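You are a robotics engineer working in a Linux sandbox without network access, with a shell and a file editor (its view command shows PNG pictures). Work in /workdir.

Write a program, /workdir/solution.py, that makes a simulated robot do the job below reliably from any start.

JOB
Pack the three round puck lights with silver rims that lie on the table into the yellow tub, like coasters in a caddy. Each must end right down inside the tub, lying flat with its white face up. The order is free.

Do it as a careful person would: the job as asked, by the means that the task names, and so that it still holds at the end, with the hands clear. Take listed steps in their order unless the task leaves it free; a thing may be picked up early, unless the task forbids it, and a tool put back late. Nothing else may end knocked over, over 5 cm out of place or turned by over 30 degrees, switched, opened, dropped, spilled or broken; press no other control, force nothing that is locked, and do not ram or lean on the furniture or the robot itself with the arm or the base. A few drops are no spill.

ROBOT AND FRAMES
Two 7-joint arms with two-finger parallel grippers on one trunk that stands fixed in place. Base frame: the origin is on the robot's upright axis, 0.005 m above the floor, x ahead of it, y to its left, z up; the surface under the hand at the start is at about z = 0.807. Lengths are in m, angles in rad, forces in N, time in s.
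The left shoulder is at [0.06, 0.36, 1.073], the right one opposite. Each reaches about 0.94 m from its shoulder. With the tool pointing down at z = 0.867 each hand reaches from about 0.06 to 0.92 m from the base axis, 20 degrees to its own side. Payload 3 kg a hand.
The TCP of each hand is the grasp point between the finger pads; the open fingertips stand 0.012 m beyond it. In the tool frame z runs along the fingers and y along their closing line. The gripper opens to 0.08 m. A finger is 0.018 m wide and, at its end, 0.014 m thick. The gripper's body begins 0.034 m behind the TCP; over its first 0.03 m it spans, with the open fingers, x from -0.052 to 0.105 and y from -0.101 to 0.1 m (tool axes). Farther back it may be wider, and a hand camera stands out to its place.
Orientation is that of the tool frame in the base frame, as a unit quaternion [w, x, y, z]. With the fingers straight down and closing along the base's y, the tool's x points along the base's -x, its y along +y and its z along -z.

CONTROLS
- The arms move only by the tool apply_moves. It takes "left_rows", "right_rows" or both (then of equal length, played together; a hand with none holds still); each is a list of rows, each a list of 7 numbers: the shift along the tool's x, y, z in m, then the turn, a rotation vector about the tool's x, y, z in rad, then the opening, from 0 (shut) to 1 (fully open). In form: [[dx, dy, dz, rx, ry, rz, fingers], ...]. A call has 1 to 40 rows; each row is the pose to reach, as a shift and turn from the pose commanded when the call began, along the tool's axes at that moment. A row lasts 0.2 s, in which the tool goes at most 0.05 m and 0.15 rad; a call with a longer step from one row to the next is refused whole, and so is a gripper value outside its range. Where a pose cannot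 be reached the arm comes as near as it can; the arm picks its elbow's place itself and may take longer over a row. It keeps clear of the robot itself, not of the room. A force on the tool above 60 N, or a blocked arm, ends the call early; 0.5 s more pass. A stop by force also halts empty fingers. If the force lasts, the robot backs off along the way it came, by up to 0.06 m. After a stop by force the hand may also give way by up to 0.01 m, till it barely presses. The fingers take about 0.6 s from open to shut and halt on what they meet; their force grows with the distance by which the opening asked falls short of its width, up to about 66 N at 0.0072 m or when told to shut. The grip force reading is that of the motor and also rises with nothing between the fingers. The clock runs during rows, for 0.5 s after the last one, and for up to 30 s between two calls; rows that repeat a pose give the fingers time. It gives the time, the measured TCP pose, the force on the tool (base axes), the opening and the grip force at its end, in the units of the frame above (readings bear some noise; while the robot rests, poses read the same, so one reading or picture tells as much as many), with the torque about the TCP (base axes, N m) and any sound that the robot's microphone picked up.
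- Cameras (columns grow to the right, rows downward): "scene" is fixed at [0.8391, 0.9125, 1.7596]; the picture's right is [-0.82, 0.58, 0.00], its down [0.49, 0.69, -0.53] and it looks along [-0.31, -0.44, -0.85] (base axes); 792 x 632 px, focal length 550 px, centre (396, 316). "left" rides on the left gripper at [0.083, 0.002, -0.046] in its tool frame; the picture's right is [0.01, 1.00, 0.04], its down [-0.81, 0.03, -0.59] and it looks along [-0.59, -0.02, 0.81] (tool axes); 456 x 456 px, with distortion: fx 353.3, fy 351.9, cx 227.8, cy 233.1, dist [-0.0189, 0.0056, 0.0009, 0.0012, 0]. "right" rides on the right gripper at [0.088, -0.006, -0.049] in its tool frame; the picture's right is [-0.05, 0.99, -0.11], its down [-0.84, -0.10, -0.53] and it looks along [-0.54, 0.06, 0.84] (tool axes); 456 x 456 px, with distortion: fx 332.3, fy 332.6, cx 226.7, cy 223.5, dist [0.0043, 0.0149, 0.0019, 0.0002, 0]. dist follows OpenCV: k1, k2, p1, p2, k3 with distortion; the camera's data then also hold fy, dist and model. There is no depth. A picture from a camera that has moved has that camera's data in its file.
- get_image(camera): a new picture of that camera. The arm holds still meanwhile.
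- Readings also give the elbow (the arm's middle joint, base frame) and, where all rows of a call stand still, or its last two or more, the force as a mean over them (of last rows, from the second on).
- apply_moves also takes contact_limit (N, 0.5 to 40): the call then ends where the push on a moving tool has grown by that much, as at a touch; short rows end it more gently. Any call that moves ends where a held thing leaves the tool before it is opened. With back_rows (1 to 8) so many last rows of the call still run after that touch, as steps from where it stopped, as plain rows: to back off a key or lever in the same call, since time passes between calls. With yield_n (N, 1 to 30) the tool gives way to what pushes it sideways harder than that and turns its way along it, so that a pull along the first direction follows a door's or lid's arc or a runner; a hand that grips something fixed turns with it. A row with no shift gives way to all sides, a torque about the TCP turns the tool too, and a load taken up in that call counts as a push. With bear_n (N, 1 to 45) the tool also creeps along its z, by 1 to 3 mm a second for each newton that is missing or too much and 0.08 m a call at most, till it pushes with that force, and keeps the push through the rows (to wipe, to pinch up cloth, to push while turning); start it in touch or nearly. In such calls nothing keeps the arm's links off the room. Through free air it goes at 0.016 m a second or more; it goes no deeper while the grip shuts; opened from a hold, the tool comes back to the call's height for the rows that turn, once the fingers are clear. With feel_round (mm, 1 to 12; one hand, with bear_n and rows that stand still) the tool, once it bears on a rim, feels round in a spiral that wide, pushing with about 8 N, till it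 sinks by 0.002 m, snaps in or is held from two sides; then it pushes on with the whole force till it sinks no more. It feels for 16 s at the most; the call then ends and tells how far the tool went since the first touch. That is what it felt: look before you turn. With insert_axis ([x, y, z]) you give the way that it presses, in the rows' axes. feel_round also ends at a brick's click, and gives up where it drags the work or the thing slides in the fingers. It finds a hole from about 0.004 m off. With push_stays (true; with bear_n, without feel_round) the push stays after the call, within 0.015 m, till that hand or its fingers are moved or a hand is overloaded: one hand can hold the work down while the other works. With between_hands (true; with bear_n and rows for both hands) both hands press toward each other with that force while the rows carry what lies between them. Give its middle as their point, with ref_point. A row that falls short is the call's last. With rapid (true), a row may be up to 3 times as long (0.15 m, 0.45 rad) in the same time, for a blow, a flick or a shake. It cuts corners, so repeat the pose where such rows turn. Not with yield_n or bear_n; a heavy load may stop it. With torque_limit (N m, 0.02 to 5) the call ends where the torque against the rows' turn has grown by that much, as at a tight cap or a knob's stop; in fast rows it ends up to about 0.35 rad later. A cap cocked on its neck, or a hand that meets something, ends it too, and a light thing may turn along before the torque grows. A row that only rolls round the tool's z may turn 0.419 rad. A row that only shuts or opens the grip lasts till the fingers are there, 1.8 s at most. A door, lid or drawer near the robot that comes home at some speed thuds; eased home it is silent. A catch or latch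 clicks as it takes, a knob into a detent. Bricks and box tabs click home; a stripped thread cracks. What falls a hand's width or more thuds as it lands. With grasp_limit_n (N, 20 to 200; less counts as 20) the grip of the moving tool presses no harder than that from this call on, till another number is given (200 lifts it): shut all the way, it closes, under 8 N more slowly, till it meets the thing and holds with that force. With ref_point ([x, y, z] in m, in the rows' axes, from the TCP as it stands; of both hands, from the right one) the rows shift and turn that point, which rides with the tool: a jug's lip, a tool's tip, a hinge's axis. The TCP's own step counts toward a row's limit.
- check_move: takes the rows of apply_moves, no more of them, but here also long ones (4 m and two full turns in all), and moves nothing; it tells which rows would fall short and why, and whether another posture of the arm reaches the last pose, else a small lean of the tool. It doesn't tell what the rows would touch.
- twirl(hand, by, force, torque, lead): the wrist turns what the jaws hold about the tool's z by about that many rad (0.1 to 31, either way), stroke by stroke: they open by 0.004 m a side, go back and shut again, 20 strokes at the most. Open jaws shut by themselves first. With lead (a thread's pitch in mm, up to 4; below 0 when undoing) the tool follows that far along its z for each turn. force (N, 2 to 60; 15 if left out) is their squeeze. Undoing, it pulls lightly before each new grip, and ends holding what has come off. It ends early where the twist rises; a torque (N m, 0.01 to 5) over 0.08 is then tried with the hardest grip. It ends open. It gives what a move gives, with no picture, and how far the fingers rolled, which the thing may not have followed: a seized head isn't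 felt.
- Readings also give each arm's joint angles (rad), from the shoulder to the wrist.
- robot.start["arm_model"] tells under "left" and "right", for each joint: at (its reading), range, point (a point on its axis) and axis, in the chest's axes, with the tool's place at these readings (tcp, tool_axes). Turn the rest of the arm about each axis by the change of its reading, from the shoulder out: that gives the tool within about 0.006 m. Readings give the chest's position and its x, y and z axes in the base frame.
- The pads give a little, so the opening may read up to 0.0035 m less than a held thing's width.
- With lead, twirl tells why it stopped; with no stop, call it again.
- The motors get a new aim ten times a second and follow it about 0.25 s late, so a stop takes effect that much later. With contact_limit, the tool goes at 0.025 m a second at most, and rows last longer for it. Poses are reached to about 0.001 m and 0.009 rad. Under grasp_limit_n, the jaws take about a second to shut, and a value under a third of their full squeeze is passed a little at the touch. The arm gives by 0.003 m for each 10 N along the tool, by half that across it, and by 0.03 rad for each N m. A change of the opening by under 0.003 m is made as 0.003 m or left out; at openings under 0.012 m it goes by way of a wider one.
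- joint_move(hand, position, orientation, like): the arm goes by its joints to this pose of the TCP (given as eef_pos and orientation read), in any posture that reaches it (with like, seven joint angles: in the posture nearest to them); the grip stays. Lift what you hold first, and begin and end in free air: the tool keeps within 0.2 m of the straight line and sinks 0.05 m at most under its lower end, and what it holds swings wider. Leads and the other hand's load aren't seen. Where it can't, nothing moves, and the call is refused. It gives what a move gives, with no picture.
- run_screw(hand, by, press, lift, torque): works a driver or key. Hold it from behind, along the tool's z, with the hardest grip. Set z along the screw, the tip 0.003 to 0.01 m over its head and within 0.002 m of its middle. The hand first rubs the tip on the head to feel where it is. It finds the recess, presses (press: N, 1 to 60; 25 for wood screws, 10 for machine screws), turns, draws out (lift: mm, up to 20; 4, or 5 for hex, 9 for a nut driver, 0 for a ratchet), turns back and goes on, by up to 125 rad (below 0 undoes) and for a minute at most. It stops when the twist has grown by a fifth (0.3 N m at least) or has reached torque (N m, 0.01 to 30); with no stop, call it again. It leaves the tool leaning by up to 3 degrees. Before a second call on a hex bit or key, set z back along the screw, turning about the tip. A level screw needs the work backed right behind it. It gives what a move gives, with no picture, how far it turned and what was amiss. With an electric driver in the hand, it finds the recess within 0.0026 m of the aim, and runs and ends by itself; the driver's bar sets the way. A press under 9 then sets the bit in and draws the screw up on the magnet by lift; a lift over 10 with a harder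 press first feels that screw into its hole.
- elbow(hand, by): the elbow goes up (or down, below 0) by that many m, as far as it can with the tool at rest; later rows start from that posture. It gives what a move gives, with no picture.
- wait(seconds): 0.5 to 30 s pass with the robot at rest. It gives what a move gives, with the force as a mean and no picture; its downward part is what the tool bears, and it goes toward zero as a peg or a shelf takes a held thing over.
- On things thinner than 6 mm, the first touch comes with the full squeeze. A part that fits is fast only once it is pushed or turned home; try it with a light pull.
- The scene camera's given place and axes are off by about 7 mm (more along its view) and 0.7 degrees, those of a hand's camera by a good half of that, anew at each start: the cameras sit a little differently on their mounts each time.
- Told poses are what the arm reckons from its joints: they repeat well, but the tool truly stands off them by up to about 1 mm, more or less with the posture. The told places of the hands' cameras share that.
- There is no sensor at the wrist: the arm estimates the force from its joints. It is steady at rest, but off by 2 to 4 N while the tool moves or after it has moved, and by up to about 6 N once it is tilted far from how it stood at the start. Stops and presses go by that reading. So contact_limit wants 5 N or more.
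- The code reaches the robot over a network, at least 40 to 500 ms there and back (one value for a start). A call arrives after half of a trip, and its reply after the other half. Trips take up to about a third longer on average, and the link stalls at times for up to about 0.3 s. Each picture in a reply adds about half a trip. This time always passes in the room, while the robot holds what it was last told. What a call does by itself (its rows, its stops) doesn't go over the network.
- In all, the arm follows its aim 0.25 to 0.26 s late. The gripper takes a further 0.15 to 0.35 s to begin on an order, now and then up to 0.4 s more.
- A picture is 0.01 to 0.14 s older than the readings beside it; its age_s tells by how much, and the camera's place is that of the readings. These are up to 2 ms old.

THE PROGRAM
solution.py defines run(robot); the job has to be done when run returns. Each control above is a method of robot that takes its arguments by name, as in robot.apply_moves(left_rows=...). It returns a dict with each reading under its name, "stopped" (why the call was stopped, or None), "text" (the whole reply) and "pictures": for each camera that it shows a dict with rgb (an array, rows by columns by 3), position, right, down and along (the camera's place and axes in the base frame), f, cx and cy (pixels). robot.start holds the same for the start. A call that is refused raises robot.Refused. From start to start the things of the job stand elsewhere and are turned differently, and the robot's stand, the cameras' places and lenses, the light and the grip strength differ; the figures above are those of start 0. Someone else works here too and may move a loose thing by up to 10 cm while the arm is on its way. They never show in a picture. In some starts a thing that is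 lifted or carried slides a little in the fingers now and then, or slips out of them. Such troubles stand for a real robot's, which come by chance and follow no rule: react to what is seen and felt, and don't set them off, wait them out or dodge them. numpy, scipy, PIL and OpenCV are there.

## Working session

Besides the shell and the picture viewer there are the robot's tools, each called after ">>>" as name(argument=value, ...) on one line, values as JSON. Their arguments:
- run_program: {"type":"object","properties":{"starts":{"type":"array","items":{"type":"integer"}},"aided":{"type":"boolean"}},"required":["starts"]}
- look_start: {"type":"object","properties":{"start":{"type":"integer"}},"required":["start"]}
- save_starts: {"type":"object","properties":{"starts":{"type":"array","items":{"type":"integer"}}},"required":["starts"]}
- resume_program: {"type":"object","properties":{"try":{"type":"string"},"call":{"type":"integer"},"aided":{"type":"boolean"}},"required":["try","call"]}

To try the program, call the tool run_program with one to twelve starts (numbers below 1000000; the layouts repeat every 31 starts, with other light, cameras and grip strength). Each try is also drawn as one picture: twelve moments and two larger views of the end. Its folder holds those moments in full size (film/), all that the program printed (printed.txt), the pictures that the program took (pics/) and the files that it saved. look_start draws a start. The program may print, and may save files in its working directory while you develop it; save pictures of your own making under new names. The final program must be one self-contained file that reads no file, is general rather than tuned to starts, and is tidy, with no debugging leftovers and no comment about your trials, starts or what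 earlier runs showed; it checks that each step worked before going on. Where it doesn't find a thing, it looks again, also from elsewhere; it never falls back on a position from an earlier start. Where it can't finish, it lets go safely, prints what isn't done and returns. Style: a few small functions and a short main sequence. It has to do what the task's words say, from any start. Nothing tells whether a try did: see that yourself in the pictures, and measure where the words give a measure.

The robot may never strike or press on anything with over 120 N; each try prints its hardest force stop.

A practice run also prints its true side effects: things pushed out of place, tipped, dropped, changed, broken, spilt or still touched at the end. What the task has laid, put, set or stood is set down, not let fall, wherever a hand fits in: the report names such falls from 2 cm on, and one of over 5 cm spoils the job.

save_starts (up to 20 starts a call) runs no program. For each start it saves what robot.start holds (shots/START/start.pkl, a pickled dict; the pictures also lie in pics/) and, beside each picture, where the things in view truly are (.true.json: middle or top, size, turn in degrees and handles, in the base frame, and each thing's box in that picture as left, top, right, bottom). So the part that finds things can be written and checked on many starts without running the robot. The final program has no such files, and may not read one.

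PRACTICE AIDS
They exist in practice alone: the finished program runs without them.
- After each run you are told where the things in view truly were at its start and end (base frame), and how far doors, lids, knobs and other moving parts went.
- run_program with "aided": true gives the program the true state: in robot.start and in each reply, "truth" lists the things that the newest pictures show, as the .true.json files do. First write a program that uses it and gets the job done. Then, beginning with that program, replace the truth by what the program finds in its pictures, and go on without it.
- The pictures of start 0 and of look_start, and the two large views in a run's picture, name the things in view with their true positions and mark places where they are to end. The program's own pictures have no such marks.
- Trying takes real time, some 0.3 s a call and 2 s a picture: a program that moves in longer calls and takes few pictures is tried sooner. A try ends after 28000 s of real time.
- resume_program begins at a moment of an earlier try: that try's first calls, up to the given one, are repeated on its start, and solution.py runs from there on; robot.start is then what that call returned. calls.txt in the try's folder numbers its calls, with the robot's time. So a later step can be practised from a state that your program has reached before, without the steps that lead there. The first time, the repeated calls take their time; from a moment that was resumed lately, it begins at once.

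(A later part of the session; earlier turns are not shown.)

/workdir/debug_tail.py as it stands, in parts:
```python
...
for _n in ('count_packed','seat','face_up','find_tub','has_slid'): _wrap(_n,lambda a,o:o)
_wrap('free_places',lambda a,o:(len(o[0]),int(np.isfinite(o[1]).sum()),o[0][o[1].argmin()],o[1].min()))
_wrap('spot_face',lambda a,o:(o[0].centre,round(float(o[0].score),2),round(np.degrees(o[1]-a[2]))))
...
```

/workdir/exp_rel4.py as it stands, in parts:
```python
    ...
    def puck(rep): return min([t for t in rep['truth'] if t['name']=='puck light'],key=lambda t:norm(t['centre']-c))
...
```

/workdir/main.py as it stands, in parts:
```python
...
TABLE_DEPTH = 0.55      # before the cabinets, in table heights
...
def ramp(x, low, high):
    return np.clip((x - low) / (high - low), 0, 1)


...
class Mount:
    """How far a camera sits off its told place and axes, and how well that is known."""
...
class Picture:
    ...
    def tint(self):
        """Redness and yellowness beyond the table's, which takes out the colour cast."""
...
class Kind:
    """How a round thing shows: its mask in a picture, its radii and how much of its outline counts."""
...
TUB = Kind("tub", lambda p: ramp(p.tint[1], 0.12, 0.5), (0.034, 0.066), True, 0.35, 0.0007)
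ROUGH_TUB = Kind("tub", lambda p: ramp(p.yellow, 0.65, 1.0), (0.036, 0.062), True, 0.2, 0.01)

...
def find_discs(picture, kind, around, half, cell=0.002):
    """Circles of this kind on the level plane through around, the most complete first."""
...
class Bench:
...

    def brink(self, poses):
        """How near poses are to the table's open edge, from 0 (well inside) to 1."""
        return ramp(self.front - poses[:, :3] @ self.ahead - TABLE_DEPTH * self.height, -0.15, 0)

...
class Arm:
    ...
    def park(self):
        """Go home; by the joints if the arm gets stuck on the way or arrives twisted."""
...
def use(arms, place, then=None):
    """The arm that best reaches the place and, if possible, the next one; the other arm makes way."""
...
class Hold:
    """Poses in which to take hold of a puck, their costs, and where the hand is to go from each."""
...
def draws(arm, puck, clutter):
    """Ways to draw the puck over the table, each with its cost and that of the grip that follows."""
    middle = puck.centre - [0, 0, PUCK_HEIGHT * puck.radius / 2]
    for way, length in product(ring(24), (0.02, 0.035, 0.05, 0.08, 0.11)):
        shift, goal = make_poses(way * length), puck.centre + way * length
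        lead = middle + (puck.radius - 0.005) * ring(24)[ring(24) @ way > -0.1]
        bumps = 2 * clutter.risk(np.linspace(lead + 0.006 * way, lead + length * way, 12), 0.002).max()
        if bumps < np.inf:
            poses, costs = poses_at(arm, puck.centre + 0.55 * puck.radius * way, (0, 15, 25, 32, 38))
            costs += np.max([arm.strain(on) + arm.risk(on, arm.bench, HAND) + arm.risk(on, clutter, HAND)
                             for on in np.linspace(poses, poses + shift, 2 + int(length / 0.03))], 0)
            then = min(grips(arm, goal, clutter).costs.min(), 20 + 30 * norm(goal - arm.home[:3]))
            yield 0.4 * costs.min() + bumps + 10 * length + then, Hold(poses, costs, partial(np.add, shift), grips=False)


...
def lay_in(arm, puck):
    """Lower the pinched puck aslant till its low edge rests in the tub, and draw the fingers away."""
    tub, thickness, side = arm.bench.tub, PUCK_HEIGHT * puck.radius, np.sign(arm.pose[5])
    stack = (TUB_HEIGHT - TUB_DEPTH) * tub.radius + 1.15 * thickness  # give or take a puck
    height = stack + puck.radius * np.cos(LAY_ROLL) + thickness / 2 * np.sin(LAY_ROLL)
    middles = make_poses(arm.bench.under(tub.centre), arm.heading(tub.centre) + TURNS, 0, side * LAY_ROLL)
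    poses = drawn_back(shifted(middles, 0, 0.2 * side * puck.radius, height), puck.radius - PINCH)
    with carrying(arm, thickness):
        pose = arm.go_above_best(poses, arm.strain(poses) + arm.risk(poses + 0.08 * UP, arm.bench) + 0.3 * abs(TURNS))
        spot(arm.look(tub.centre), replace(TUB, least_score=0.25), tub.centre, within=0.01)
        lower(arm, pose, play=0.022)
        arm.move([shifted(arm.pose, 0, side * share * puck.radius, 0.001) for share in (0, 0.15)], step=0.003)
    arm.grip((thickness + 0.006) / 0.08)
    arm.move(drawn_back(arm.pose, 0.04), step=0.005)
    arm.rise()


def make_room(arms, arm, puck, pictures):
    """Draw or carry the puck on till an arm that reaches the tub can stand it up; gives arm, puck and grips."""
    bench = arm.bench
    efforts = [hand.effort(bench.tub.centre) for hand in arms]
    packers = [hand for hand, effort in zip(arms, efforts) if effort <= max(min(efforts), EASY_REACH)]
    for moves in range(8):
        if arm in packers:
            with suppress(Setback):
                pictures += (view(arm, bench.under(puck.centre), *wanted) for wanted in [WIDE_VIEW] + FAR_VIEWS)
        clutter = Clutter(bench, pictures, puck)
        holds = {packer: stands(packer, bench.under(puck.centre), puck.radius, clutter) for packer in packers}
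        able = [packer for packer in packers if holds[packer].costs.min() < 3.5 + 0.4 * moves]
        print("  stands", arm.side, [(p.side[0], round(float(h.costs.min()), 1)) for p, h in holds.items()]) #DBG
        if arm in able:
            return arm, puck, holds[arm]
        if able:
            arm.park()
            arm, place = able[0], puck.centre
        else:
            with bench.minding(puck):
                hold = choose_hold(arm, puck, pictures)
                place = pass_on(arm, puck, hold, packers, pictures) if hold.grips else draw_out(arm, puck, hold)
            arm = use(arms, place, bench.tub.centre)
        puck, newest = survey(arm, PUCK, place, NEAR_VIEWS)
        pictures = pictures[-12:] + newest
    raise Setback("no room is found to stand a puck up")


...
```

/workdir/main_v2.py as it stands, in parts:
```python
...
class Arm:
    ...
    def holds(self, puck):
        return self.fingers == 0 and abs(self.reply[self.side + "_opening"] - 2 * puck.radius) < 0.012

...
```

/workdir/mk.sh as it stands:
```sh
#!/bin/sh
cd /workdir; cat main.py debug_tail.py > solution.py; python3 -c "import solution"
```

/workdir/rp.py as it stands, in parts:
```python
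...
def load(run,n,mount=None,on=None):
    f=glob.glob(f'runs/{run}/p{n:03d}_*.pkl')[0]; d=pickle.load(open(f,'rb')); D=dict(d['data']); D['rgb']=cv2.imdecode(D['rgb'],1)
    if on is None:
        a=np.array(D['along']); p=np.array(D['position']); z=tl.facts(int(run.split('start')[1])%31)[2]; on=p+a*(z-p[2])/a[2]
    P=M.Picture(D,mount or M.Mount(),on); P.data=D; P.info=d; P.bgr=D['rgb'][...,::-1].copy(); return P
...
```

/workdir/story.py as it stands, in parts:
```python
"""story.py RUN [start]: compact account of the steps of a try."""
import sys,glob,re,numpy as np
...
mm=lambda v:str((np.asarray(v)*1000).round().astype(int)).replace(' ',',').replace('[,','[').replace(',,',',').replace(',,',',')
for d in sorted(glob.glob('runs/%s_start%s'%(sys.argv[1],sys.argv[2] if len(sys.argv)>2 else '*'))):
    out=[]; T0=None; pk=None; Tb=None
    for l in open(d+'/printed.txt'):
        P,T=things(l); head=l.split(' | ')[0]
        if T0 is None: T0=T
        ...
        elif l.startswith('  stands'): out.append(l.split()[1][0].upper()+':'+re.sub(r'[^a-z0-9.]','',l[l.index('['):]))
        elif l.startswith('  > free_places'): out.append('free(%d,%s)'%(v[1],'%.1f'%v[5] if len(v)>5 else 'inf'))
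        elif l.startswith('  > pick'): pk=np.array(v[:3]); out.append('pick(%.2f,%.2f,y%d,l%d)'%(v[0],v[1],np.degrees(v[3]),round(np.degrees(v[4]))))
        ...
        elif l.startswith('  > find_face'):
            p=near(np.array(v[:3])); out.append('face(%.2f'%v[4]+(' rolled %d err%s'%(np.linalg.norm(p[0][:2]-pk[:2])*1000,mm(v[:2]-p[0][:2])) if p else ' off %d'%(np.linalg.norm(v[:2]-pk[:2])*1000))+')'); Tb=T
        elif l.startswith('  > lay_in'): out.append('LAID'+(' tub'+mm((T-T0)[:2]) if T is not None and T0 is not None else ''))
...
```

View /workdir/v/a.png

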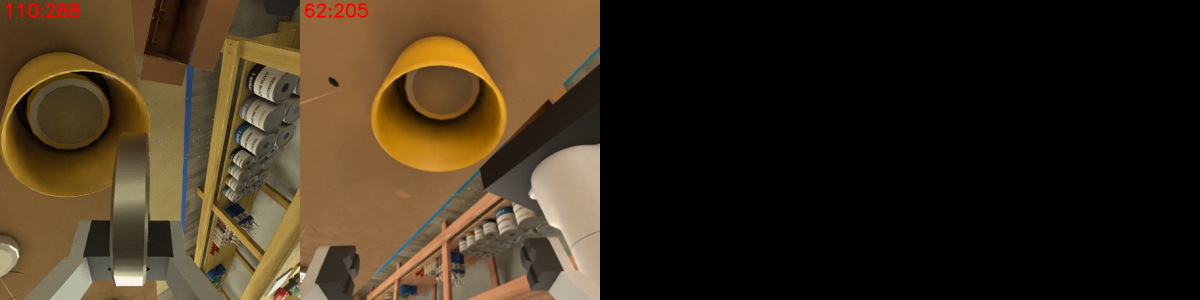

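```bash
cd /workdir && python3 - <<'E'
s=open('main.py').read()
def rep(a,b):
    global s
    assert s.count(a)==1,(s.count(a),a)
    s=s.replace(a,b)
rep('''        able = [packer for packer in packers if holds[packer].costs.min() < 3.5 + 0.4 * moves]
''','''        takers = [packer for packer in packers if holds[packer].costs.min() < 3.5 + 0.4 * moves]
''')
rep('''        if arm in able:
            return arm, puck, holds[arm]
        if able:
            arm.park()
            arm, place = able[0], puck.centre
        else:
''','''        if arm in takers:
            return arm, puck, holds[arm]
        place = puck.centre
        if not takers:
''')
rep('''            arm = use(arms, place, bench.tub.centre)
        puck, newest''','''            takers = packers if hold.grips else [arm]
        if arm not in takers:
            arm.park()
            arm = takers[0]
        puck, newest''')
rep('''            yield 0.4 * costs.min() + bumps + 10 * length + then, Hold(poses, costs, partial(np.add, shift), grips=False)
''','''            hold = Hold(poses, costs, partial(np.add, shift), grips=False)
            yield 0.4 * costs.min() + bumps + 10 * length + then, hold
''')
open('main.py','w').write(s)
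E
cat > t_chk.py <<'E'
import sys,re,glob,cv2,numpy as np, rp, main as M
from dataclasses import replace
np.set_printoptions(precision=2,suppress=True,linewidth=200)
kinds={'now':M.TUB,'low':replace(M.TUB,mask=lambda p:M.ramp(p.tint[1],0.08,0.3))}
R=[];N=[]
for d in sorted(glob.glob('runs/03[124]_start*')):
    L=open(d+'/printed.txt').read().split('\n'); err={}; prev=None
    for l in L:
        head=l.split(' | ')[0]
        if l.startswith('      #'): side=l.split()[2]
        if l.startswith('  > triangulate'):
            v=[float(x) for x in re.findall(r'-?\d+\.\d*',head)]; err[side]=np.array(v[-6:])
            if "'tub'" in l: c=np.array(v[:3])
        if l.startswith(('  > spot #','  ! spot #')) and prev and prev.startswith('  > pinch'):
            n=int(re.search(r'#(\d+)',l).group(1)); m=M.Mount(); m.error=err[side]
            P=rp.load(d[5:],n,m,on=c-[0,0,.07]); row=[]
            for k in kinds.values():
                f=M.find_discs(P,k,c,0.07)
                row+=[f[0].score,1e3*np.linalg.norm(f[0].centre-c)] if f else [0,99]
            R.append(row); N.append(d[5:]+':%d'%n)
        if l.startswith(('  > ','  ! ')): prev=l
R=np.array(R); print(len(R)); print(np.percentile(R,[0,2,10,50,90,98,100],axis=0).T)
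for i in set(np.argsort(R[:,0])[:4])|set(np.argsort(-R[:,1])[:4]): print(N[i],R[i])
E
python3 t_chk.py
```

```text
84
[[ 0.35  0.42  0.45  0.56  0.69  0.72  0.73]
 [ 0.    0.    0.    2.    4.    5.77 18.44]
 [ 0.44  0.44  0.47  0.57  0.7   0.73  0.73]
 [ 0.    0.    0.    2.    4.47  6.32  6.32]]
034_start110:476 [0.35 2.83 0.44 2.83]
034_start62:464 [0.58 5.66 0.56 2.83]
034_start94:130 [0.54 4.47 0.53 4.47]
032_start23:232 [0.5  6.   0.54 2.83]
032_start82:125 [0.44 0.   0.49 0.  ]
032_start64:157 [0.44 2.83 0.45 2.83]
034_start110:125 [0.4  4.   0.45 4.  ]
034_start110:288 [ 0.44 18.44  0.47  0.  ]
```

```bash
cd /workdir && python3 - <<'E'
s=open('main.py').read()
def rep(a,b):
    global s
    assert s.count(a)==1,(s.count(a),a)
    s=s.replace(a,b)
rep('''ROUGH_TUB = ''','''HALF_HIDDEN_TUB = Kind("tub", lambda p: ramp(p.tint[1], 0.08, 0.3), (0.034, 0.066), True, 0.25, 0.002)
ROUGH_TUB = ''')
rep("replace(TUB, least_score=0.25), tub.centre, within=0.01)","HALF_HIDDEN_TUB, tub.centre, within=0.011)")
rep('''    def brink(self, poses):
        """How near poses are to''','''    def brink(self, places):
        """How near places are to''')
rep("self.front - poses[:, :3] @ self.ahead - TABLE_DEPTH","self.front - places[:, :3] @ self.ahead - TABLE_DEPTH")
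open('main.py','w').write(s)
s=open('debug_tail.py').read()
s=s.replace("o[0][o[1].argmin()],o[1].min()))","*((o[0][o[1].argmin()],o[1].min()) if len(o[0]) else ())))")
open('debug_tail.py','w').write(s)
s=open('story.py').read()
s=s.replace("elif l.startswith('  > free_places'): out.append(","elif l.startswith('  > free_places'): out=out[:-1] if out[-1].startswith('free') else out; out.append(")
s=s.replace("out.append('face(%.2f'%v[4]+(' rolled %d err%s'%(np.linalg.norm(p[0][:2]-pk[:2])*1000,mm(v[:2]-p[0][:2])) if p else ' off %d'%(np.linalg.norm(v[:2]-pk[:2])*1000))+')')","out.append('face'+('(r%d e%d)'%(np.linalg.norm(p[0][:2]-pk[:2])*1000,1000*np.linalg.norm(v[:2]-p[0][:2])) if p else ''))")
open('story.py','w').write(s)
E
./mk.sh
```

```text
(no output)
```

>>> run_program(starts=[24,54,111,55,110,96,105,115], aided=true)

```text
start 24: the program ran to its end; ended at 900 s after 557 calls; force stops 0; side effects: none; picture: runs/035_start24/film.png
truly, at the start (base frame, m): puck light middle [0.435, -0.019, 0.818], turned 59.0 degrees; puck light middle [0.627, 0.163, 0.818], turned -121.0 degrees; puck light middle [0.828, 0.358, 0.818], turned 129.0 degrees; bar pull middle [0.573, -0.16, 0.817], turned -81.0 degrees; puck lights drawer middle [0.75, -0.316, 1.06], slid to 0.0264 (shut 0.0, open 0.134); bar pull middle [0.483, -0.09, 0.817], turned -129.0 degrees; switches drawer middle [0.75, -0.316, 0.986], slid to 0.0259 (shut 0.0, open 0.134); yellow tub middle [0.5, 0.079, 0.846], turned -78.0 degrees; cabinet knob middle [0.702, 0.033, 0.824], turned -127.0 degrees; corner blocks drawer middle [0.871, -0.175, 0.986], slid to 0.0251 (shut 0.0, open 0.134); long pulls drawer middle [0.89, -0.192, 1.06], slid to 0.0 (shut 0.0,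 open 0.134); cabinet knob middle [0.656, 0.085, 0.824], turned -165.0 degrees; blue parts cabinet ninth drawer middle [0.77, -0.333, 0.913], slid to 0.0 (shut 0.0, open 0.134); driver bits drawer middle [0.89, -0.192, 0.913], slid to 0.0 (shut 0.0, open 0.134); cabinet knob middle [0.762, 0.102, 0.824], turned -149.0 degrees; black sticks drawer middle [0.87, -0.175, 0.839], slid to 0.0255 (shut 0.0, open 0.134)
truly, at the end (base frame, m): puck light middle [0.498, 0.083, 0.835], turned 96.0 degrees; spare pot top [0.5, 0.081, 0.816], turned -78.0 degrees; puck light middle [0.499, 0.083, 0.822], turned -100.0 degrees; puck light middle [0.507, 0.077, 0.847], turned 64.0 degrees; foam packing block middle [0.429, -0.362, 0.831]
truly, parts that move: puck lights drawer slides from 0 (shut) to 134 (open) mm: 26.4 at the start, 26.4 to 26.4 on the way, 26.4 at the end; switches drawer slides from 0 (shut) to 134 (open) mm: 25.9 at the start, 25.9 to 25.9 on the way, 25.9 at the end; corner blocks drawer slides from 0 (shut) to 134 (open) mm: 25.1 at the start, 25.1 to 25.1 on the way, 25.1 at the end; long pulls drawer slides from 0 (shut) to 134 (open) mm: 0 at the start, 0 to 0 on the way, 0 at the end; blue parts cabinet ninth drawer slides from 0 (shut) to 134 (open) mm: 0 at the start, 0 to 0 on the way, 0 at the end; driver bits drawer slides from 0 (shut) to 134 (open) mm: 0 at the start, 0 to 0 on the way, 0 at the end; black sticks drawer slides from 0 (shut) to 134 (open) mm: 25.5 at the start, 25.5 to 25.5 on the way, 25.5 at the end; label printer power button slides from 0 (shut) to 2 (open) mm: -0 at the start, -0 to -0 on the way, -0 at the end

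start 54: the program ran to its end; ended at 503 s after 293 calls; force stops 0; side effects: none; picture: runs/035_start54/film.png
truly, at the start (base frame, m): puck light middle [0.424, -0.071, 0.945], turned 84.0 degrees; puck light middle [0.394, 0.299, 0.945], turned 32.0 degrees; puck light middle [0.613, 0.662, 0.945], turned 27.0 degrees; bar pull middle [0.546, 0.088, 0.943], turned -32.0 degrees; cabinet knob middle [0.531, 0.511, 0.953], turned -104.0 degrees; puck lights drawer middle [0.776, 0.106, 1.222], slid to 0.0279 (shut 0.0, open 0.153); bar pull middle [0.665, 0.139, 0.943], turned -87.0 degrees; cabinet knob middle [0.587, 0.59, 0.953], turned -47.0 degrees; cabinet knob middle [0.58, 0.488, 0.953], turned -109.0 degrees; bar pull middle [0.713, 0.313, 1.207], turned -85.0 degrees; yellow tub middle [0.263, 0.183, 0.973], turned 109.0 degrees; switches drawer middle [0.803, 0.108, 1.138], slid to 0.0 (shut 0.0, open 0.153); cabinet knob middle [0.603, 0.433, 0.953], turned -55.0 degrees; twelfth concealed hinge arm middle [0.342, 0.822, 0.948], turned to -0.0 degrees (shut 0.0, open 95.0); blue parts cabinet ninth drawer middle [0.803, 0.108, 1.053], slid to 0.0 (shut 0.0, open 0.153); cabinet knob middle [0.563, 0.361, 0.953], turned -96.0 degrees
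truly, at the end (base frame, m): puck light middle [0.266, 0.183, 0.974], turned 85.0 degrees; sixteenth concealed hinge arm middle [0.257, 0.815, 0.948], turned to -0.0 degrees (shut 0.0, open 95.0); twelfth concealed hinge arm middle [0.342, 0.822, 0.948], turned to -0.0 degrees (shut 0.0, open 95.0); cabinet knob middle [0.531, 0.511, 0.953], turned -104.0 degrees; concealed hinge middle [0.258, 0.873, 0.946], turned -92.0 degrees; eighth concealed hinge arm middle [0.418, 0.829, 0.948], turned to -0.0 degrees (shut 0.0, open 95.0); concealed hinge middle [0.338, 0.88, 0.946], turned -86.0 degrees; cabinet knob middle [0.587, 0.59, 0.953], turned -47.0 degrees; cabinet knob middle [0.58, 0.488, 0.953], turned -109.0 degrees; concealed hinge middle [0.418, 0.887, 0.946], turned -89.0 degrees; fifteenth concealed hinge arm middle [0.257, 0.938, 0.948], turned to -0.0 degrees (shut 0.0, open 95.0)
truly, parts that move: puck lights drawer slides from 0 (shut) to 153 (open) mm: 27.9 at the start, 27.9 to 27.9 on the way, 27.9 at the end; switches drawer slides from 0 (shut) to 153 (open) mm: 0 at the start, 0 to 0 on the way, 0 at the end; twelfth concealed hinge arm turns from 0 (shut) to 95 (open) degrees: -0 at the start, -0 to -0 on the way, -0 at the end; blue parts cabinet ninth drawer slides from 0 (shut) to 153 (open) mm: 0 at the start, 0 to 0 on the way, 0 at the end; sixteenth concealed hinge arm turns from 0 (shut) to 95 (open) degrees: -0 at the start, -0 to -0 on the way, -0 at the end; long pulls drawer slides from 0 (shut) to 153 (open) mm: 27.9 at the start, 27.9 to 27.9 on the way, 27.9 at the end; eighth concealed hinge arm turns from 0 (shut) to 95 (open) degrees: -0 at the start, -0 to -0 on the way, -0 at the end; fifteenth concealed hinge arm turns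 from 0 (shut) to 95 (open) degrees: -0 at the start, -0 to -0 on the way, -0 at the end

start 111: the program ran to its end; ended at 560 s after 335 calls; force stops 0; side effects: none; picture: runs/035_start111/film.png
truly, at the start (base frame, m): puck light middle [0.465, -0.855, 0.912], turned -99.0 degrees; spare pot top [0.372, -0.505, 0.909], turned -105.0 degrees; puck light middle [0.308, -0.182, 0.912], turned 107.0 degrees; puck light middle [0.448, -0.11, 0.912], turned 160.0 degrees; twelfth concealed hinge arm middle [0.444, -0.024, 0.915], turned to -0.0 degrees (shut 0.0, open 95.0); eighth concealed hinge arm middle [0.554, -0.018, 0.915], turned to -0.0 degrees (shut 0.0, open 95.0); concealed hinge middle [0.444, 0.031, 0.913], turned -90.0 degrees; concealed hinge middle [0.547, 0.036, 0.913], turned -83.0 degrees; yellow tub middle [0.372, -0.505, 0.939], turned -105.0 degrees; eleventh concealed hinge arm middle [0.446, 0.096, 0.915], turned to -0.0 degrees (shut 0.0, open 95.0); seventh concealed hinge arm middle [0.515, 0.098, 0.915], turned to -0.0 degrees (shut 0.0, open 95.0); concealed hinge middle [0.333, -0.022, 0.913], turned -117.0 degrees; fifteenth concealed hinge arm middle [0.369, 0.094, 0.915], turned to -0.0 degrees (shut 0.0, open 95.0); sixteenth concealed hinge arm middle [0.308, -0.071, 0.915], turned to -0.0 degrees (shut 0.0, open 95.0); concealed hinge middle [0.441, 0.15, 0.913], turned -84.0 degrees; concealed hinge middle [0.519, 0.152, 0.913], turned -94.0 degrees
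truly, at the end (base frame, m): puck light middle [0.366, -0.511, 0.928], turned -63.0 degrees; spare pot top [0.371, -0.508, 0.909], turned -104.0 degrees; puck light middle [0.371, -0.505, 0.915], turned 59.0 degrees; puck light middle [0.369, -0.514, 0.94], turned 136.0 degrees; yellow tub middle [0.371, -0.508, 0.939], turned -104.0 degrees; concealed hinge middle [0.357, 0.387, 0.913], turned -92.0 degrees; bar pull middle [0.495, -0.602, 0.924], turned -105.0 degrees; thirteenth concealed hinge arm middle [0.355, 0.332, 0.915], turned to -0.0 degrees (shut 0.0, open 95.0); concealed hinge middle [0.435, 0.389, 0.913], turned -88.0 degrees; ninth concealed hinge arm middle [0.436, 0.334, 0.915], turned to -0.0 degrees (shut 0.0, open 95.0); concealed hinge middle [0.36, 0.267, 0.913], turned -92.0 degrees; concealed hinge middle [0.512, 0.391, 0.913], turned -92.0 degrees; cabinet knob middle [0.47, -0.326, 0.92], turned -49.0 degrees; fifth concealed hinge arm middle [0.51, 0.336, 0.915], turned to -0.0 degrees (shut 0.0, open 95.0)
truly, parts that move: twelfth concealed hinge arm turns from 0 (shut) to 95 (open) degrees: -0 at the start, -0 to -0 on the way, -0 at the end; eighth concealed hinge arm turns from 0 (shut) to 95 (open) degrees: -0 at the start, -0 to -0 on the way, -0 at the end; eleventh concealed hinge arm turns from 0 (shut) to 95 (open) degrees: -0 at the start, -0 to -0 on the way, -0 at the end; seventh concealed hinge arm turns from 0 (shut) to 95 (open) degrees: -0 at the start, -0 to -0 on the way, -0 at the end; fifteenth concealed hinge arm turns from 0 (shut) to 95 (open) degrees: -0 at the start, -0 to -0 on the way, -0 at the end; sixteenth concealed hinge arm turns from 0 (shut) to 95 (open) degrees: -0 at the start, -0 to -0 on the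 way, -0 at the end; thirteenth concealed hinge arm turns from 0 (shut) to 95 (open) degrees: -0 at the start, -0 to -0 on the way, -0 at the end; ninth concealed hinge arm turns from 0 (shut) to 95 (open) degrees: -0 at the start, -0 to -0 on the way, -0 at the end

start 55: the program ran to its end; ended at 650 s after 468 calls; force stops 0; side effects: none; picture: runs/035_start55/film.png
truly, at the start (base frame, m): puck light middle [0.435, -0.019, 0.818], turned 59.0 degrees; spare pot top [0.5, 0.08, 0.816], turned -78.0 degrees; puck light middle [0.627, 0.163, 0.818], turned -121.0 degrees; puck light middle [0.828, 0.359, 0.818], turned 129.0 degrees; cabinet knob middle [0.702, 0.033, 0.824], turned -127.0 degrees; yellow tub middle [0.5, 0.08, 0.846], turned -78.0 degrees; bar pull middle [0.574, -0.16, 0.817], turned -81.0 degrees; cabinet knob middle [0.656, 0.086, 0.824], turned -165.0 degrees; bar pull middle [0.483, -0.089, 0.817], turned -129.0 degrees; corner blocks drawer middle [0.871, -0.175, 0.986], slid to 0.0251 (shut 0.0, open 0.134); switches drawer middle [0.75, -0.316, 0.986], slid to 0.0259 (shut 0.0, open 0.134); cabinet knob middle [0.762, 0.102, 0.824], turned -149.0 degrees; wax filler stick middle [0.837, -0.148, 0.828], turned -130.0 degrees; cabinet knob middle [0.768, 0.151, 0.824], turned -129.0 degrees; driver bits drawer middle [0.89, -0.191, 0.913], slid to 0.0 (shut 0.0, open 0.134); blue parts cabinet ninth drawer middle [0.77, -0.332, 0.913], slid to 0.0 (shut 0.0, open 0.134)
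truly, at the end (base frame, m): puck light middle [0.504, 0.083, 0.847], turned 101.0 degrees; spare pot top [0.498, 0.079, 0.816], turned -79.0 degrees; puck light middle [0.491, 0.08, 0.835], turned -87.0 degrees; puck light middle [0.5, 0.077, 0.822], turned 107.0 degrees; foam packing block middle [0.429, -0.362, 0.831]
truly, parts that move: corner blocks drawer slides from 0 (shut) to 134 (open) mm: 25.1 at the start, 25.1 to 25.1 on the way, 25.1 at the end; switches drawer slides from 0 (shut) to 134 (open) mm: 25.9 at the start, 25.9 to 25.9 on the way, 25.9 at the end; driver bits drawer slides from 0 (shut) to 134 (open) mm: 0 at the start, 0 to 0 on the way, 0 at the end; blue parts cabinet ninth drawer slides from 0 (shut) to 134 (open) mm: 0 at the start, 0 to 0 on the way, 0 at the end; label printer power button slides from 0 (shut) to 2 (open) mm: -0 at the start, -0 to -0 on the way, -0 at the end; black sticks drawer slides from 0 (shut) to 134 (open) mm: 25.5 at the start, 25.5 to 25.5 on the way, 25.5 at the end; sixteenth concealed hinge arm turns from 0 (shut) to 95 (open) degrees: -0 at the start, -0 to -0 on the way, -0 at the end; twelfth concealed hinge arm turns from 0 (shut) to 95 (open) degrees: -0 at the start, -0 to -0 on the way, -0 at the end

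start 110: the program ran to its end; ended at 1454 s after 851 calls; force stops 0; side effects: none; picture: runs/035_start110/film.png
truly, at the start (base frame, m): puck light middle [0.744, -0.083, 0.924], turned 178.0 degrees; puck light middle [0.781, 0.163, 0.924], turned -133.0 degrees; puck light middle [0.916, 0.365, 0.924], turned 71.0 degrees; puck lights drawer middle [0.801, -0.389, 1.194], slid to 0.0 (shut 0.0, open 0.149); switches drawer middle [0.801, -0.389, 1.112], slid to -0.0 (shut 0.0, open 0.149); corner blocks drawer middle [0.916, -0.216, 1.112], slid to 0.0251 (shut 0.0, open 0.149); bar pull middle [0.718, -0.192, 0.936], turned -177.0 degrees; long pulls drawer middle [0.935, -0.232, 1.194], slid to 0.0 (shut 0.0, open 0.149); bar pull middle [0.677, -0.304, 0.923], turned -165.0 degrees; blue parts cabinet ninth drawer middle [0.801, -0.389, 1.03], slid to 0.0 (shut 0.0, open 0.149); driver bits drawer middle [0.935, -0.232, 1.03], slid to 0.0 (shut 0.0, open 0.149); blue parts cabinet twelfth drawer middle [0.801, -0.389, 0.948], slid to 0.0 (shut 0.0, open 0.149); long driver bit middle [0.958, -0.253, 1.013], turned -130.0 degrees; cabinet knob middle [0.872, -0.087, 0.932], turned 178.0 degrees; wax filler stick middle [0.918, -0.218, 0.935], turned -129.0 degrees; black sticks drawer middle [0.935, -0.232, 0.948], slid to 0.0 (shut 0.0, open 0.149)
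truly, at the end (base frame, m): puck light middle [0.585, 0.124, 0.928], turned -91.0 degrees; spare pot top [0.585, 0.125, 0.922], turned 91.0 degrees; puck light middle [0.588, 0.129, 0.941], turned 143.0 degrees; puck light middle [0.589, 0.132, 0.954], turned 52.0 degrees; foam packing block middle [0.421, -0.422, 0.939]; label printer power button middle [0.562, -0.549, 1.004], slid to -0.0 (shut 0.0, open 0.002)
truly, parts that move: puck lights drawer slides from 0 (shut) to 149 (open) mm: 0 at the start, 0 to 0 on the way, 0 at the end; switches drawer slides from 0 (shut) to 149 (open) mm: -0 at the start, -0 to -0 on the way, -0 at the end; corner blocks drawer slides from 0 (shut) to 149 (open) mm: 25.1 at the start, 25.1 to 25.1 on the way, 25.1 at the end; long pulls drawer slides from 0 (shut) to 149 (open) mm: 0 at the start, 0 to 0 on the way, 0 at the end; blue parts cabinet ninth drawer slides from 0 (shut) to 149 (open) mm: 0 at the start, 0 to 0 on the way, 0 at the end; driver bits drawer slides from 0 (shut) to 149 (open) mm: 0 at the start, 0 to 0 on the way, 0 at the end; blue parts cabinet twelfth drawer slides from 0 (shut) to 149 (open) mm: 0 at the start, 0 to 0 on the way, 0 at the end; black sticks drawer slides from 0 (shut) to 149 (open) mm: 0 at the start, 0 to 0 on the way, 0 at the end

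start 96: the program ran to its end; ended at 716 s after 498 calls; force stops 0; side effects: none; picture: runs/035_start96/film.png
truly, at the start (base frame, m): puck light middle [0.429, -0.056, 0.819], turned -165.0 degrees; spare pot top [0.503, 0.06, 0.816], turned 168.0 degrees; puck light middle [0.744, -0.061, 0.819], turned 36.0 degrees; puck light middle [0.92, 0.231, 0.819], turned -49.0 degrees; switches drawer middle [0.754, -0.316, 0.986], slid to 0.0258 (shut 0.0, open 0.134); puck lights drawer middle [0.773, -0.333, 1.06], slid to 0.0 (shut 0.0, open 0.134); spare light switch middle [0.757, -0.318, 0.98], turned -132.0 degrees; spare light switch middle [0.785, -0.345, 0.98], turned -132.0 degrees; long pulls drawer middle [0.897, -0.197, 1.06], slid to 0.0 (shut 0.0, open 0.134); blue parts cabinet ninth drawer middle [0.773, -0.333, 0.913], slid to 0.0 (shut 0.0, open 0.134); corner blocks drawer middle [0.897, -0.197, 0.986], slid to 0.0 (shut 0.0, open 0.134); bar pull middle [0.611, -0.206, 0.829], turned -158.0 degrees; corner block middle [0.921, -0.23, 0.977], turned -115.0 degrees; cabinet knob middle [0.644, -0.03, 0.825], turned -126.0 degrees; bar pull middle [0.523, -0.154, 0.817], turned -152.0 degrees; driver bits drawer middle [0.897, -0.197, 0.913], slid to 0.0 (shut 0.0, open 0.134)
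truly, at the end (base frame, m): spare pot top [0.512, 0.053, 0.816], turned 171.0 degrees; puck light middle [0.515, 0.059, 0.848], turned 98.0 degrees; puck light middle [0.513, 0.055, 0.835], turned -81.0 degrees; foam packing block middle [0.431, -0.351, 0.831]
truly, parts that move: switches drawer slides from 0 (shut) to 134 (open) mm: 25.8 at the start, 25.8 to 25.8 on the way, 25.8 at the end; puck lights drawer slides from 0 (shut) to 134 (open) mm: 0 at the start, 0 to 0 on the way, 0 at the end; long pulls drawer slides from 0 (shut) to 134 (open) mm: 0 at the start, 0 to 0 on the way, 0 at the end; blue parts cabinet ninth drawer slides from 0 (shut) to 134 (open) mm: 0 at the start, 0 to 0 on the way, 0 at the end; corner blocks drawer slides from 0 (shut) to 134 (open) mm: 0 at the start, 0 to 0 on the way, 0 at the end; driver bits drawer slides from 0 (shut) to 134 (open) mm: 0 at the start, 0 to 0 on the way, 0 at the end; label printer power button slides from 0 (shut) to 2 (open) mm: -0 at the start, -0 to -0 on the way, -0 at the end; blue parts cabinet twelfth drawer slides from 0 (shut) to 134 (open) mm: 0 at the start, 0 to 0 on the way, 0 at the end

start 105: the program ran to its end; ended at 766 s after 539 calls; force stops 0; side effects: none; picture: runs/035_start105/film.png
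truly, at the start (base frame, m): puck light middle [0.519, -0.758, 0.838], turned 64.0 degrees; puck light middle [0.468, -0.133, 0.838], turned -171.0 degrees; puck light middle [0.696, 0.031, 0.838], turned -9.0 degrees; yellow tub middle [0.525, -0.467, 0.863], turned 154.0 degrees; cabinet knob middle [0.601, -0.087, 0.844], turned -66.0 degrees; twelfth concealed hinge arm middle [0.558, -0.026, 0.841], turned to -0.0 degrees (shut 0.0, open 95.0); concealed hinge middle [0.569, 0.024, 0.839], turned -102.0 degrees; cabinet knob middle [0.603, -0.223, 0.844], turned -128.0 degrees; eighth concealed hinge arm middle [0.636, 0.017, 0.841], turned to -0.0 degrees (shut 0.0, open 95.0); sixteenth concealed hinge arm middle [0.413, 0.004, 0.841], turned to -0.0 degrees (shut 0.0, open 95.0); cabinet knob middle [0.681, -0.203, 0.844], turned -42.0 degrees; concealed hinge middle [0.622, 0.067, 0.839], turned -74.0 degrees; cabinet knob middle [0.62, -0.271, 0.844], turned -93.0 degrees; concealed hinge middle [0.407, 0.055, 0.839], turned -83.0 degrees; eleventh concealed hinge arm middle [0.539, 0.114, 0.841], turned to -0.0 degrees (shut 0.0, open 95.0); fifteenth concealed hinge arm middle [0.47, 0.106, 0.841], turned to -0.0 degrees (shut 0.0, open 95.0)
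truly, at the end (base frame, m): puck light middle [0.486, -0.398, 0.838], turned 130.0 degrees; puck light middle [0.526, -0.474, 0.853], turned -3.0 degrees; concealed hinge middle [0.437, 0.37, 0.839], turned -87.0 degrees; yellow tub middle [0.525, -0.468, 0.863], turned 154.0 degrees; thirteenth concealed hinge arm middle [0.44, 0.319, 0.841], turned to -0.0 degrees (shut 0.0, open 95.0); concealed hinge middle [0.507, 0.378, 0.839], turned -84.0 degrees
truly, parts that move: twelfth concealed hinge arm turns from 0 (shut) to 95 (open) degrees: -0 at the start, -0 to -0 on the way, -0 at the end; eighth concealed hinge arm turns from 0 (shut) to 95 (open) degrees: -0 at the start, -0 to -0 on the way, -0 at the end; sixteenth concealed hinge arm turns from 0 (shut) to 95 (open) degrees: -0 at the start, -0 to -0 on the way, -0 at the end; eleventh concealed hinge arm turns from 0 (shut) to 95 (open) degrees: -0 at the start, -0 to -0 on the way, -0 at the end; fifteenth concealed hinge arm turns from 0 (shut) to 95 (open) degrees: -0 at the start, -0 to -0 on the way, -0 at the end; thirteenth concealed hinge arm turns from 0 (shut) to 95 (open) degrees: -0 at the start, -0 to -0 on the way, -0 at the end; long pulls drawer slides from 0 (shut) to 134 (open) mm: 25.3 at the start, 25.3 to 25.3 on the way, 25.3 at the end; corner blocks drawer slides from 0 (shut) to 134 (open) mm: 0 at the start, 0 to 0 on the way, 0 at the end

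start 115: the program ran to its end; ended at 761 s after 459 calls; force stops 0; side effects: none; picture: runs/035_start115/film.png
truly, at the start (base frame, m): puck light middle [0.337, -0.304, 0.825], turned -55.0 degrees; puck light middle [0.673, 0.084, 0.825], turned -140.0 degrees; puck light middle [0.813, 0.36, 0.825], turned 46.0 degrees; bar pull middle [0.487, -0.26, 0.824], turned -132.0 degrees; bar pull middle [0.545, -0.264, 0.836], turned -136.0 degrees; foam packing block middle [0.44, -0.392, 0.838]; yellow tub middle [0.596, -0.089, 0.85], turned 173.0 degrees; puck lights drawer middle [0.782, -0.37, 1.067], slid to 0.0 (shut 0.0, open 0.134); switches drawer middle [0.782, -0.37, 0.993], slid to 0.0 (shut 0.0, open 0.134); cabinet knob middle [0.754, 0.086, 0.831], turned -166.0 degrees; cabinet knob middle [0.694, 0.008, 0.831], turned -78.0 degrees; blue parts cabinet ninth drawer middle [0.782, -0.37, 0.92], slid to 0.0 (shut 0.0, open 0.134); cabinet knob middle [0.831, 0.105, 0.831], turned -79.0 degrees; spare light switch middle [0.814, -0.398, 0.988], turned -132.0 degrees; blue parts cabinet twelfth drawer middle [0.762, -0.352, 0.846], slid to 0.0265 (shut 0.0, open 0.134); cabinet knob middle [0.716, -0.075, 0.831], turned -171.0 degrees
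truly, at the end (base frame, m): puck light middle [0.615, -0.068, 0.851], turned -21.0 degrees; spare pot top [0.611, -0.075, 0.823], turned 170.0 degrees; puck light middle [0.608, -0.075, 0.828], turned -170.0 degrees; puck light middle [0.611, -0.074, 0.84], turned 68.0 degrees; foam packing block middle [0.44, -0.392, 0.838]; label printer power button middle [0.564, -0.509, 0.897], slid to -0.0 (shut 0.0, open 0.002)
truly, parts that move: puck lights drawer slides from 0 (shut) to 134 (open) mm: 0 at the start, 0 to 0 on the way, 0 at the end; switches drawer slides from 0 (shut) to 134 (open) mm: 0 at the start, 0 to 0 on the way, 0 at the end; blue parts cabinet ninth drawer slides from 0 (shut) to 134 (open) mm: 0 at the start, 0 to 0 on the way, 0 at the end; blue parts cabinet twelfth drawer slides from 0 (shut) to 134 (open) mm: 26.5 at the start, 26.5 to 26.5 on the way, 26.5 at the end; long pulls drawer slides from 0 (shut) to 134 (open) mm: 0 at the start, 0 to 0 on the way, 0 at the end; corner blocks drawer slides from 0 (shut) to 134 (open) mm: 0 at the start, 0 to 0 on the way, 0 at the end; driver bits drawer slides from 0 (shut) to 134 (open) mm: 0 at the start, 0 to 0 on the way, 0 at the end; black sticks drawer slides from 0 (shut) to 134 (open) mm: 25.2 at the start, 25.2 to 25.2 on the way, 25.2 at the end
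```

```bash
cd /workdir && python3 story.py 035 | cut -c1-420; grep -l leant runs/035*/printed.txt
```

```text
== 035_start105 
 #31 n=0.0 R:rinf free(38,0.6) !pick#74 <no puck is seen near [0.7  0.03 0.84]> 
 #84 n=0.0 R:r3.1 pick(0.52,-0.76,y69,l26) face(r2 e1) LAID tub[0,-2] 
 #154 n=1.1 R:r2.4 pick(0.47,-0.13,y-100,l26) face(r3 e1) !lay_in#217 SLIP !find_face#241 <no puck stands on edge> 
 #250 n=1.1 R:rinf free(101,0.3) pick(0.74,-0.05,y4,l30) passed R:r0.1 pick(0.60,-0.70,y-132,l26) face(r7 e1) LAID tub[0,-1] 
 #370 n=2.1 !find_face#424 <no puck stands on edge> 
 #434 n=2.1 !find_face#488 <no puck stands on edge> 
 #497 n=2.1 Not done: 2 of 3 puck lights are seen to lie flat in the tub. cpu 33
== 035_start110 
 #32 n=0.0 L:l1.8rinf pick(0.78,0.16,y74,l26) !stand_up#66 SLIP 
 #77 n=0.0 R:linfrinf free(44,0.6) pick(0.74,-0.08,y-8,l0) passed R:l0.1r0.6 pick(0.62,-0.04,y-110,l26) face(r1 e2) !lay_in#175 SLIP face(r35 e2) LAID tub[,8,-10] 
 #210 n=1.1 L:linfrinf free(34,2.5) !pick#245 <no puck is seen near [0.92 0.36 0.93]> 
 #255 n=1.1 L:l2.1rinf pick(0.78,0.16,y74,l26) face(r2 e1) !lay_in#310 SLIP face(r38 e17) !pinch#330 <the fingers missed the standing puck> !find_face#353 <no puck stands on edge> 
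 #362 n=1.1 L:l2.4rinf pick(0.83,0.41,y-96,l26) face(r4 e4) !lay_in#416 SLIP face(r57 e24) !pinch#427 <the fingers missed the standing puck> !find_face#445 <no puck stands on edge> 
 #454 n=1.1 L:l2.9rinf pick(0.76,0.12,y91,l26) face(r1 e4) !lay_in#516 SLIP !find_face#533 <no puck stands on edge> 
 #542 n=1.1 L:l3.6rinf free(207,0.3) pick(0.77,0.19,y-12,l0) passed L:l0.1r1.0 pick(0.56,-0.04,y-138,l26) face(r6 e3) LAID tub[9,-8] 
 #664 n=2.1 L:l2.2rinf pick(0.82,0.35,y-100,l26) face(r5 e3) !lay_in#733 SLIP !find_face#747 <no puck stands on edge> 
 #763 n=2.1 L:l3.1rinf pick(0.79,0.41,y-106,l26) face(r1 e1) LAID tub[,2,-10] 
 #849 n=3.1 cpu 53
== 035_start111 
 #31 n=0.0 L:r3.6 free(43,7.2) pick(0.31,-0.18,y-65,l0) passed R:r1.0 pick(0.38,-0.26,y116,l25) face(r4 e2) LAID tub[-1,-2] 
 #138 n=1.2 R:r7.7 free(120,0.4) pick(0.46,-0.85,y-30,l10) passed R:r0.1 pick(0.38,-0.76,y-141,l26) face(r14 e1) LAID tub[-1,-3] 
 #247 n=2.1 R:r2.5 pick(0.45,-0.11,y-107,l26) face(r8 e2) LAID tub[-1,-3] 
 #333 n=3.0 cpu 14
== 035_start115 
 #34 n=0.0 L:l2.8rinf pick(0.81,0.36,y-100,l26) face(r10 e3) !lay_in#90 SLIP face(r141 e12) !pinch#108 <the fingers missed the standing puck> !find_face#127 <no puck stands on edge> 
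 #139 n=0.0 L:linfr3.7 free(10,2.5) pick(0.67,0.08,y35,l0) passed L:l1.2r1.4 pick(0.66,0.12,y-161,l26) face(r2 e1) LAID tub[10,8] 
 #266 n=1.0 L:l2.5rinf pick(0.74,0.23,y-110,l26) face(r14 e1) LAID tub[14,12] 
 #344 n=2.0 L:linfrinf free(10,2.1) pick(0.34,-0.30,y-67,l10) passed L:l2.1r2.2 pick(0.46,-0.08,y-137,l26) face(r0 e0) LAID tub[15,14] 
 #457 n=3.0 cpu 26
== 035_start24 
 #32 n=0.0 L:linfrinf free(40,2.2) pick(0.63,0.16,y-89,l0) passed L:linfr0.2 R:linfr0.3 pick(0.38,-0.18,y129,l26) face(r3 e1) LAID tub[0,2] 
 #180 n=1.0 L:l3.7rinf free(45,2.2) pick(0.83,0.36,y19,l0) !pass_on#229 SLIP 
 #239 n=1.0 L:linfrinf free(25,1.8) pick(0.43,-0.02,y-75,l0) !pass_on#280 SLIP 
 #290 n=1.1 L:linfr0.3 R:linfr0.3 pick(0.40,-0.19,y146,l26) face(r11 e2) LAID tub[0,2] 
 #395 n=2.1 L:linfrinf free(53,2.2) pick(0.78,0.31,y-4,l0) !pass_on#446 SLIP 
 #457 n=2.1 L:linfr0.8 R:linfr1.0 pick(0.38,-0.18,y149,l26) face(r1 e2) LAID tub[0,2] 
 #555 n=3.0 cpu 34
== 035_start54 
 #32 n=0.0 R:r0.5 pick(0.42,-0.07,y158,l26) face(r0 e0) LAID tub[0,-1] 
 #106 n=1.1 R:r1.9 pick(0.39,0.30,y-56,l26) face(r6 e3) LAID tub[1,-1] 
 #180 n=2.0 L:rinf free(55,4.9) pick(0.61,0.66,y8,l24) passed R:r3.1 pick(0.44,0.30,y-40,l26) face(r13 e3) LAID tub[1,-1] 
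 #290 n=3.0 cpu 15
== 035_start55 
 #31 n=0.0 L:l3.6rinf free(58,1.6) !pick#72 <no puck is seen near [0.83 0.36 0.82]> 
 #82 n=0.0 L:linfrinf free(51,1.6) pick(0.75,0.32,y6,l0) passed L:l2.5r0.3 pick(0.38,-0.18,y30,l26) face(r6 e2) LAID tub[-2,-2] 
 #202 n=1.1 L:linfrinf free(62,1.1) pick(0.63,0.16,y-89,l0) passed L:linfr0.3 R:l4.1r0.2 pick(0.40,-0.18,y138,l26) face(r1 e2) LAID tub[-2,-2] 
 #356 n=2.1 L:linfrinf free(35,1.1) pick(0.43,-0.02,y-75,l0) passed L:l2.3r0.3 pick(0.40,-0.20,y40,l26) face(r6 e2) LAID tub[-2,-1] 
 #466 n=3.1 cpu 31
== 035_start96 
 #32 n=0.0 L:l6.7rinf free(15,2.4) pick(0.43,-0.06,y11,l0) passed L:l3.5r0.1 pick(0.40,-0.20,y61,l26) face(r3 e0) LAID tub[8,-7] 
 #145 n=1.1 L:linfrinf free(33,2.1) pick(0.92,0.23,y-8,l30) passed L:l0.2rinf !pick#214 <no puck is seen near [0.78 0.26 0.82]> 
 #232 n=1.1 L:l1.9rinf pick(0.79,0.18,y85,l26) face(r0 e1) LAID tub[9,-7] 
 #303 n=2.1 R:linfrinf free(6,11.8) pick(0.74,-0.06,y-36,l0) passed R:l5.0rinf free(11,7.4) pick(0.66,0.04,y33,l0) passed R:l1.9rinf L:l2.4r3.0 pick(0.64,-0.08,y53,l26) face(r1 e1) LAID tub[9,-7] 
 #496 n=3.1 cpu 29
runs/035_start110/printed.txt
```

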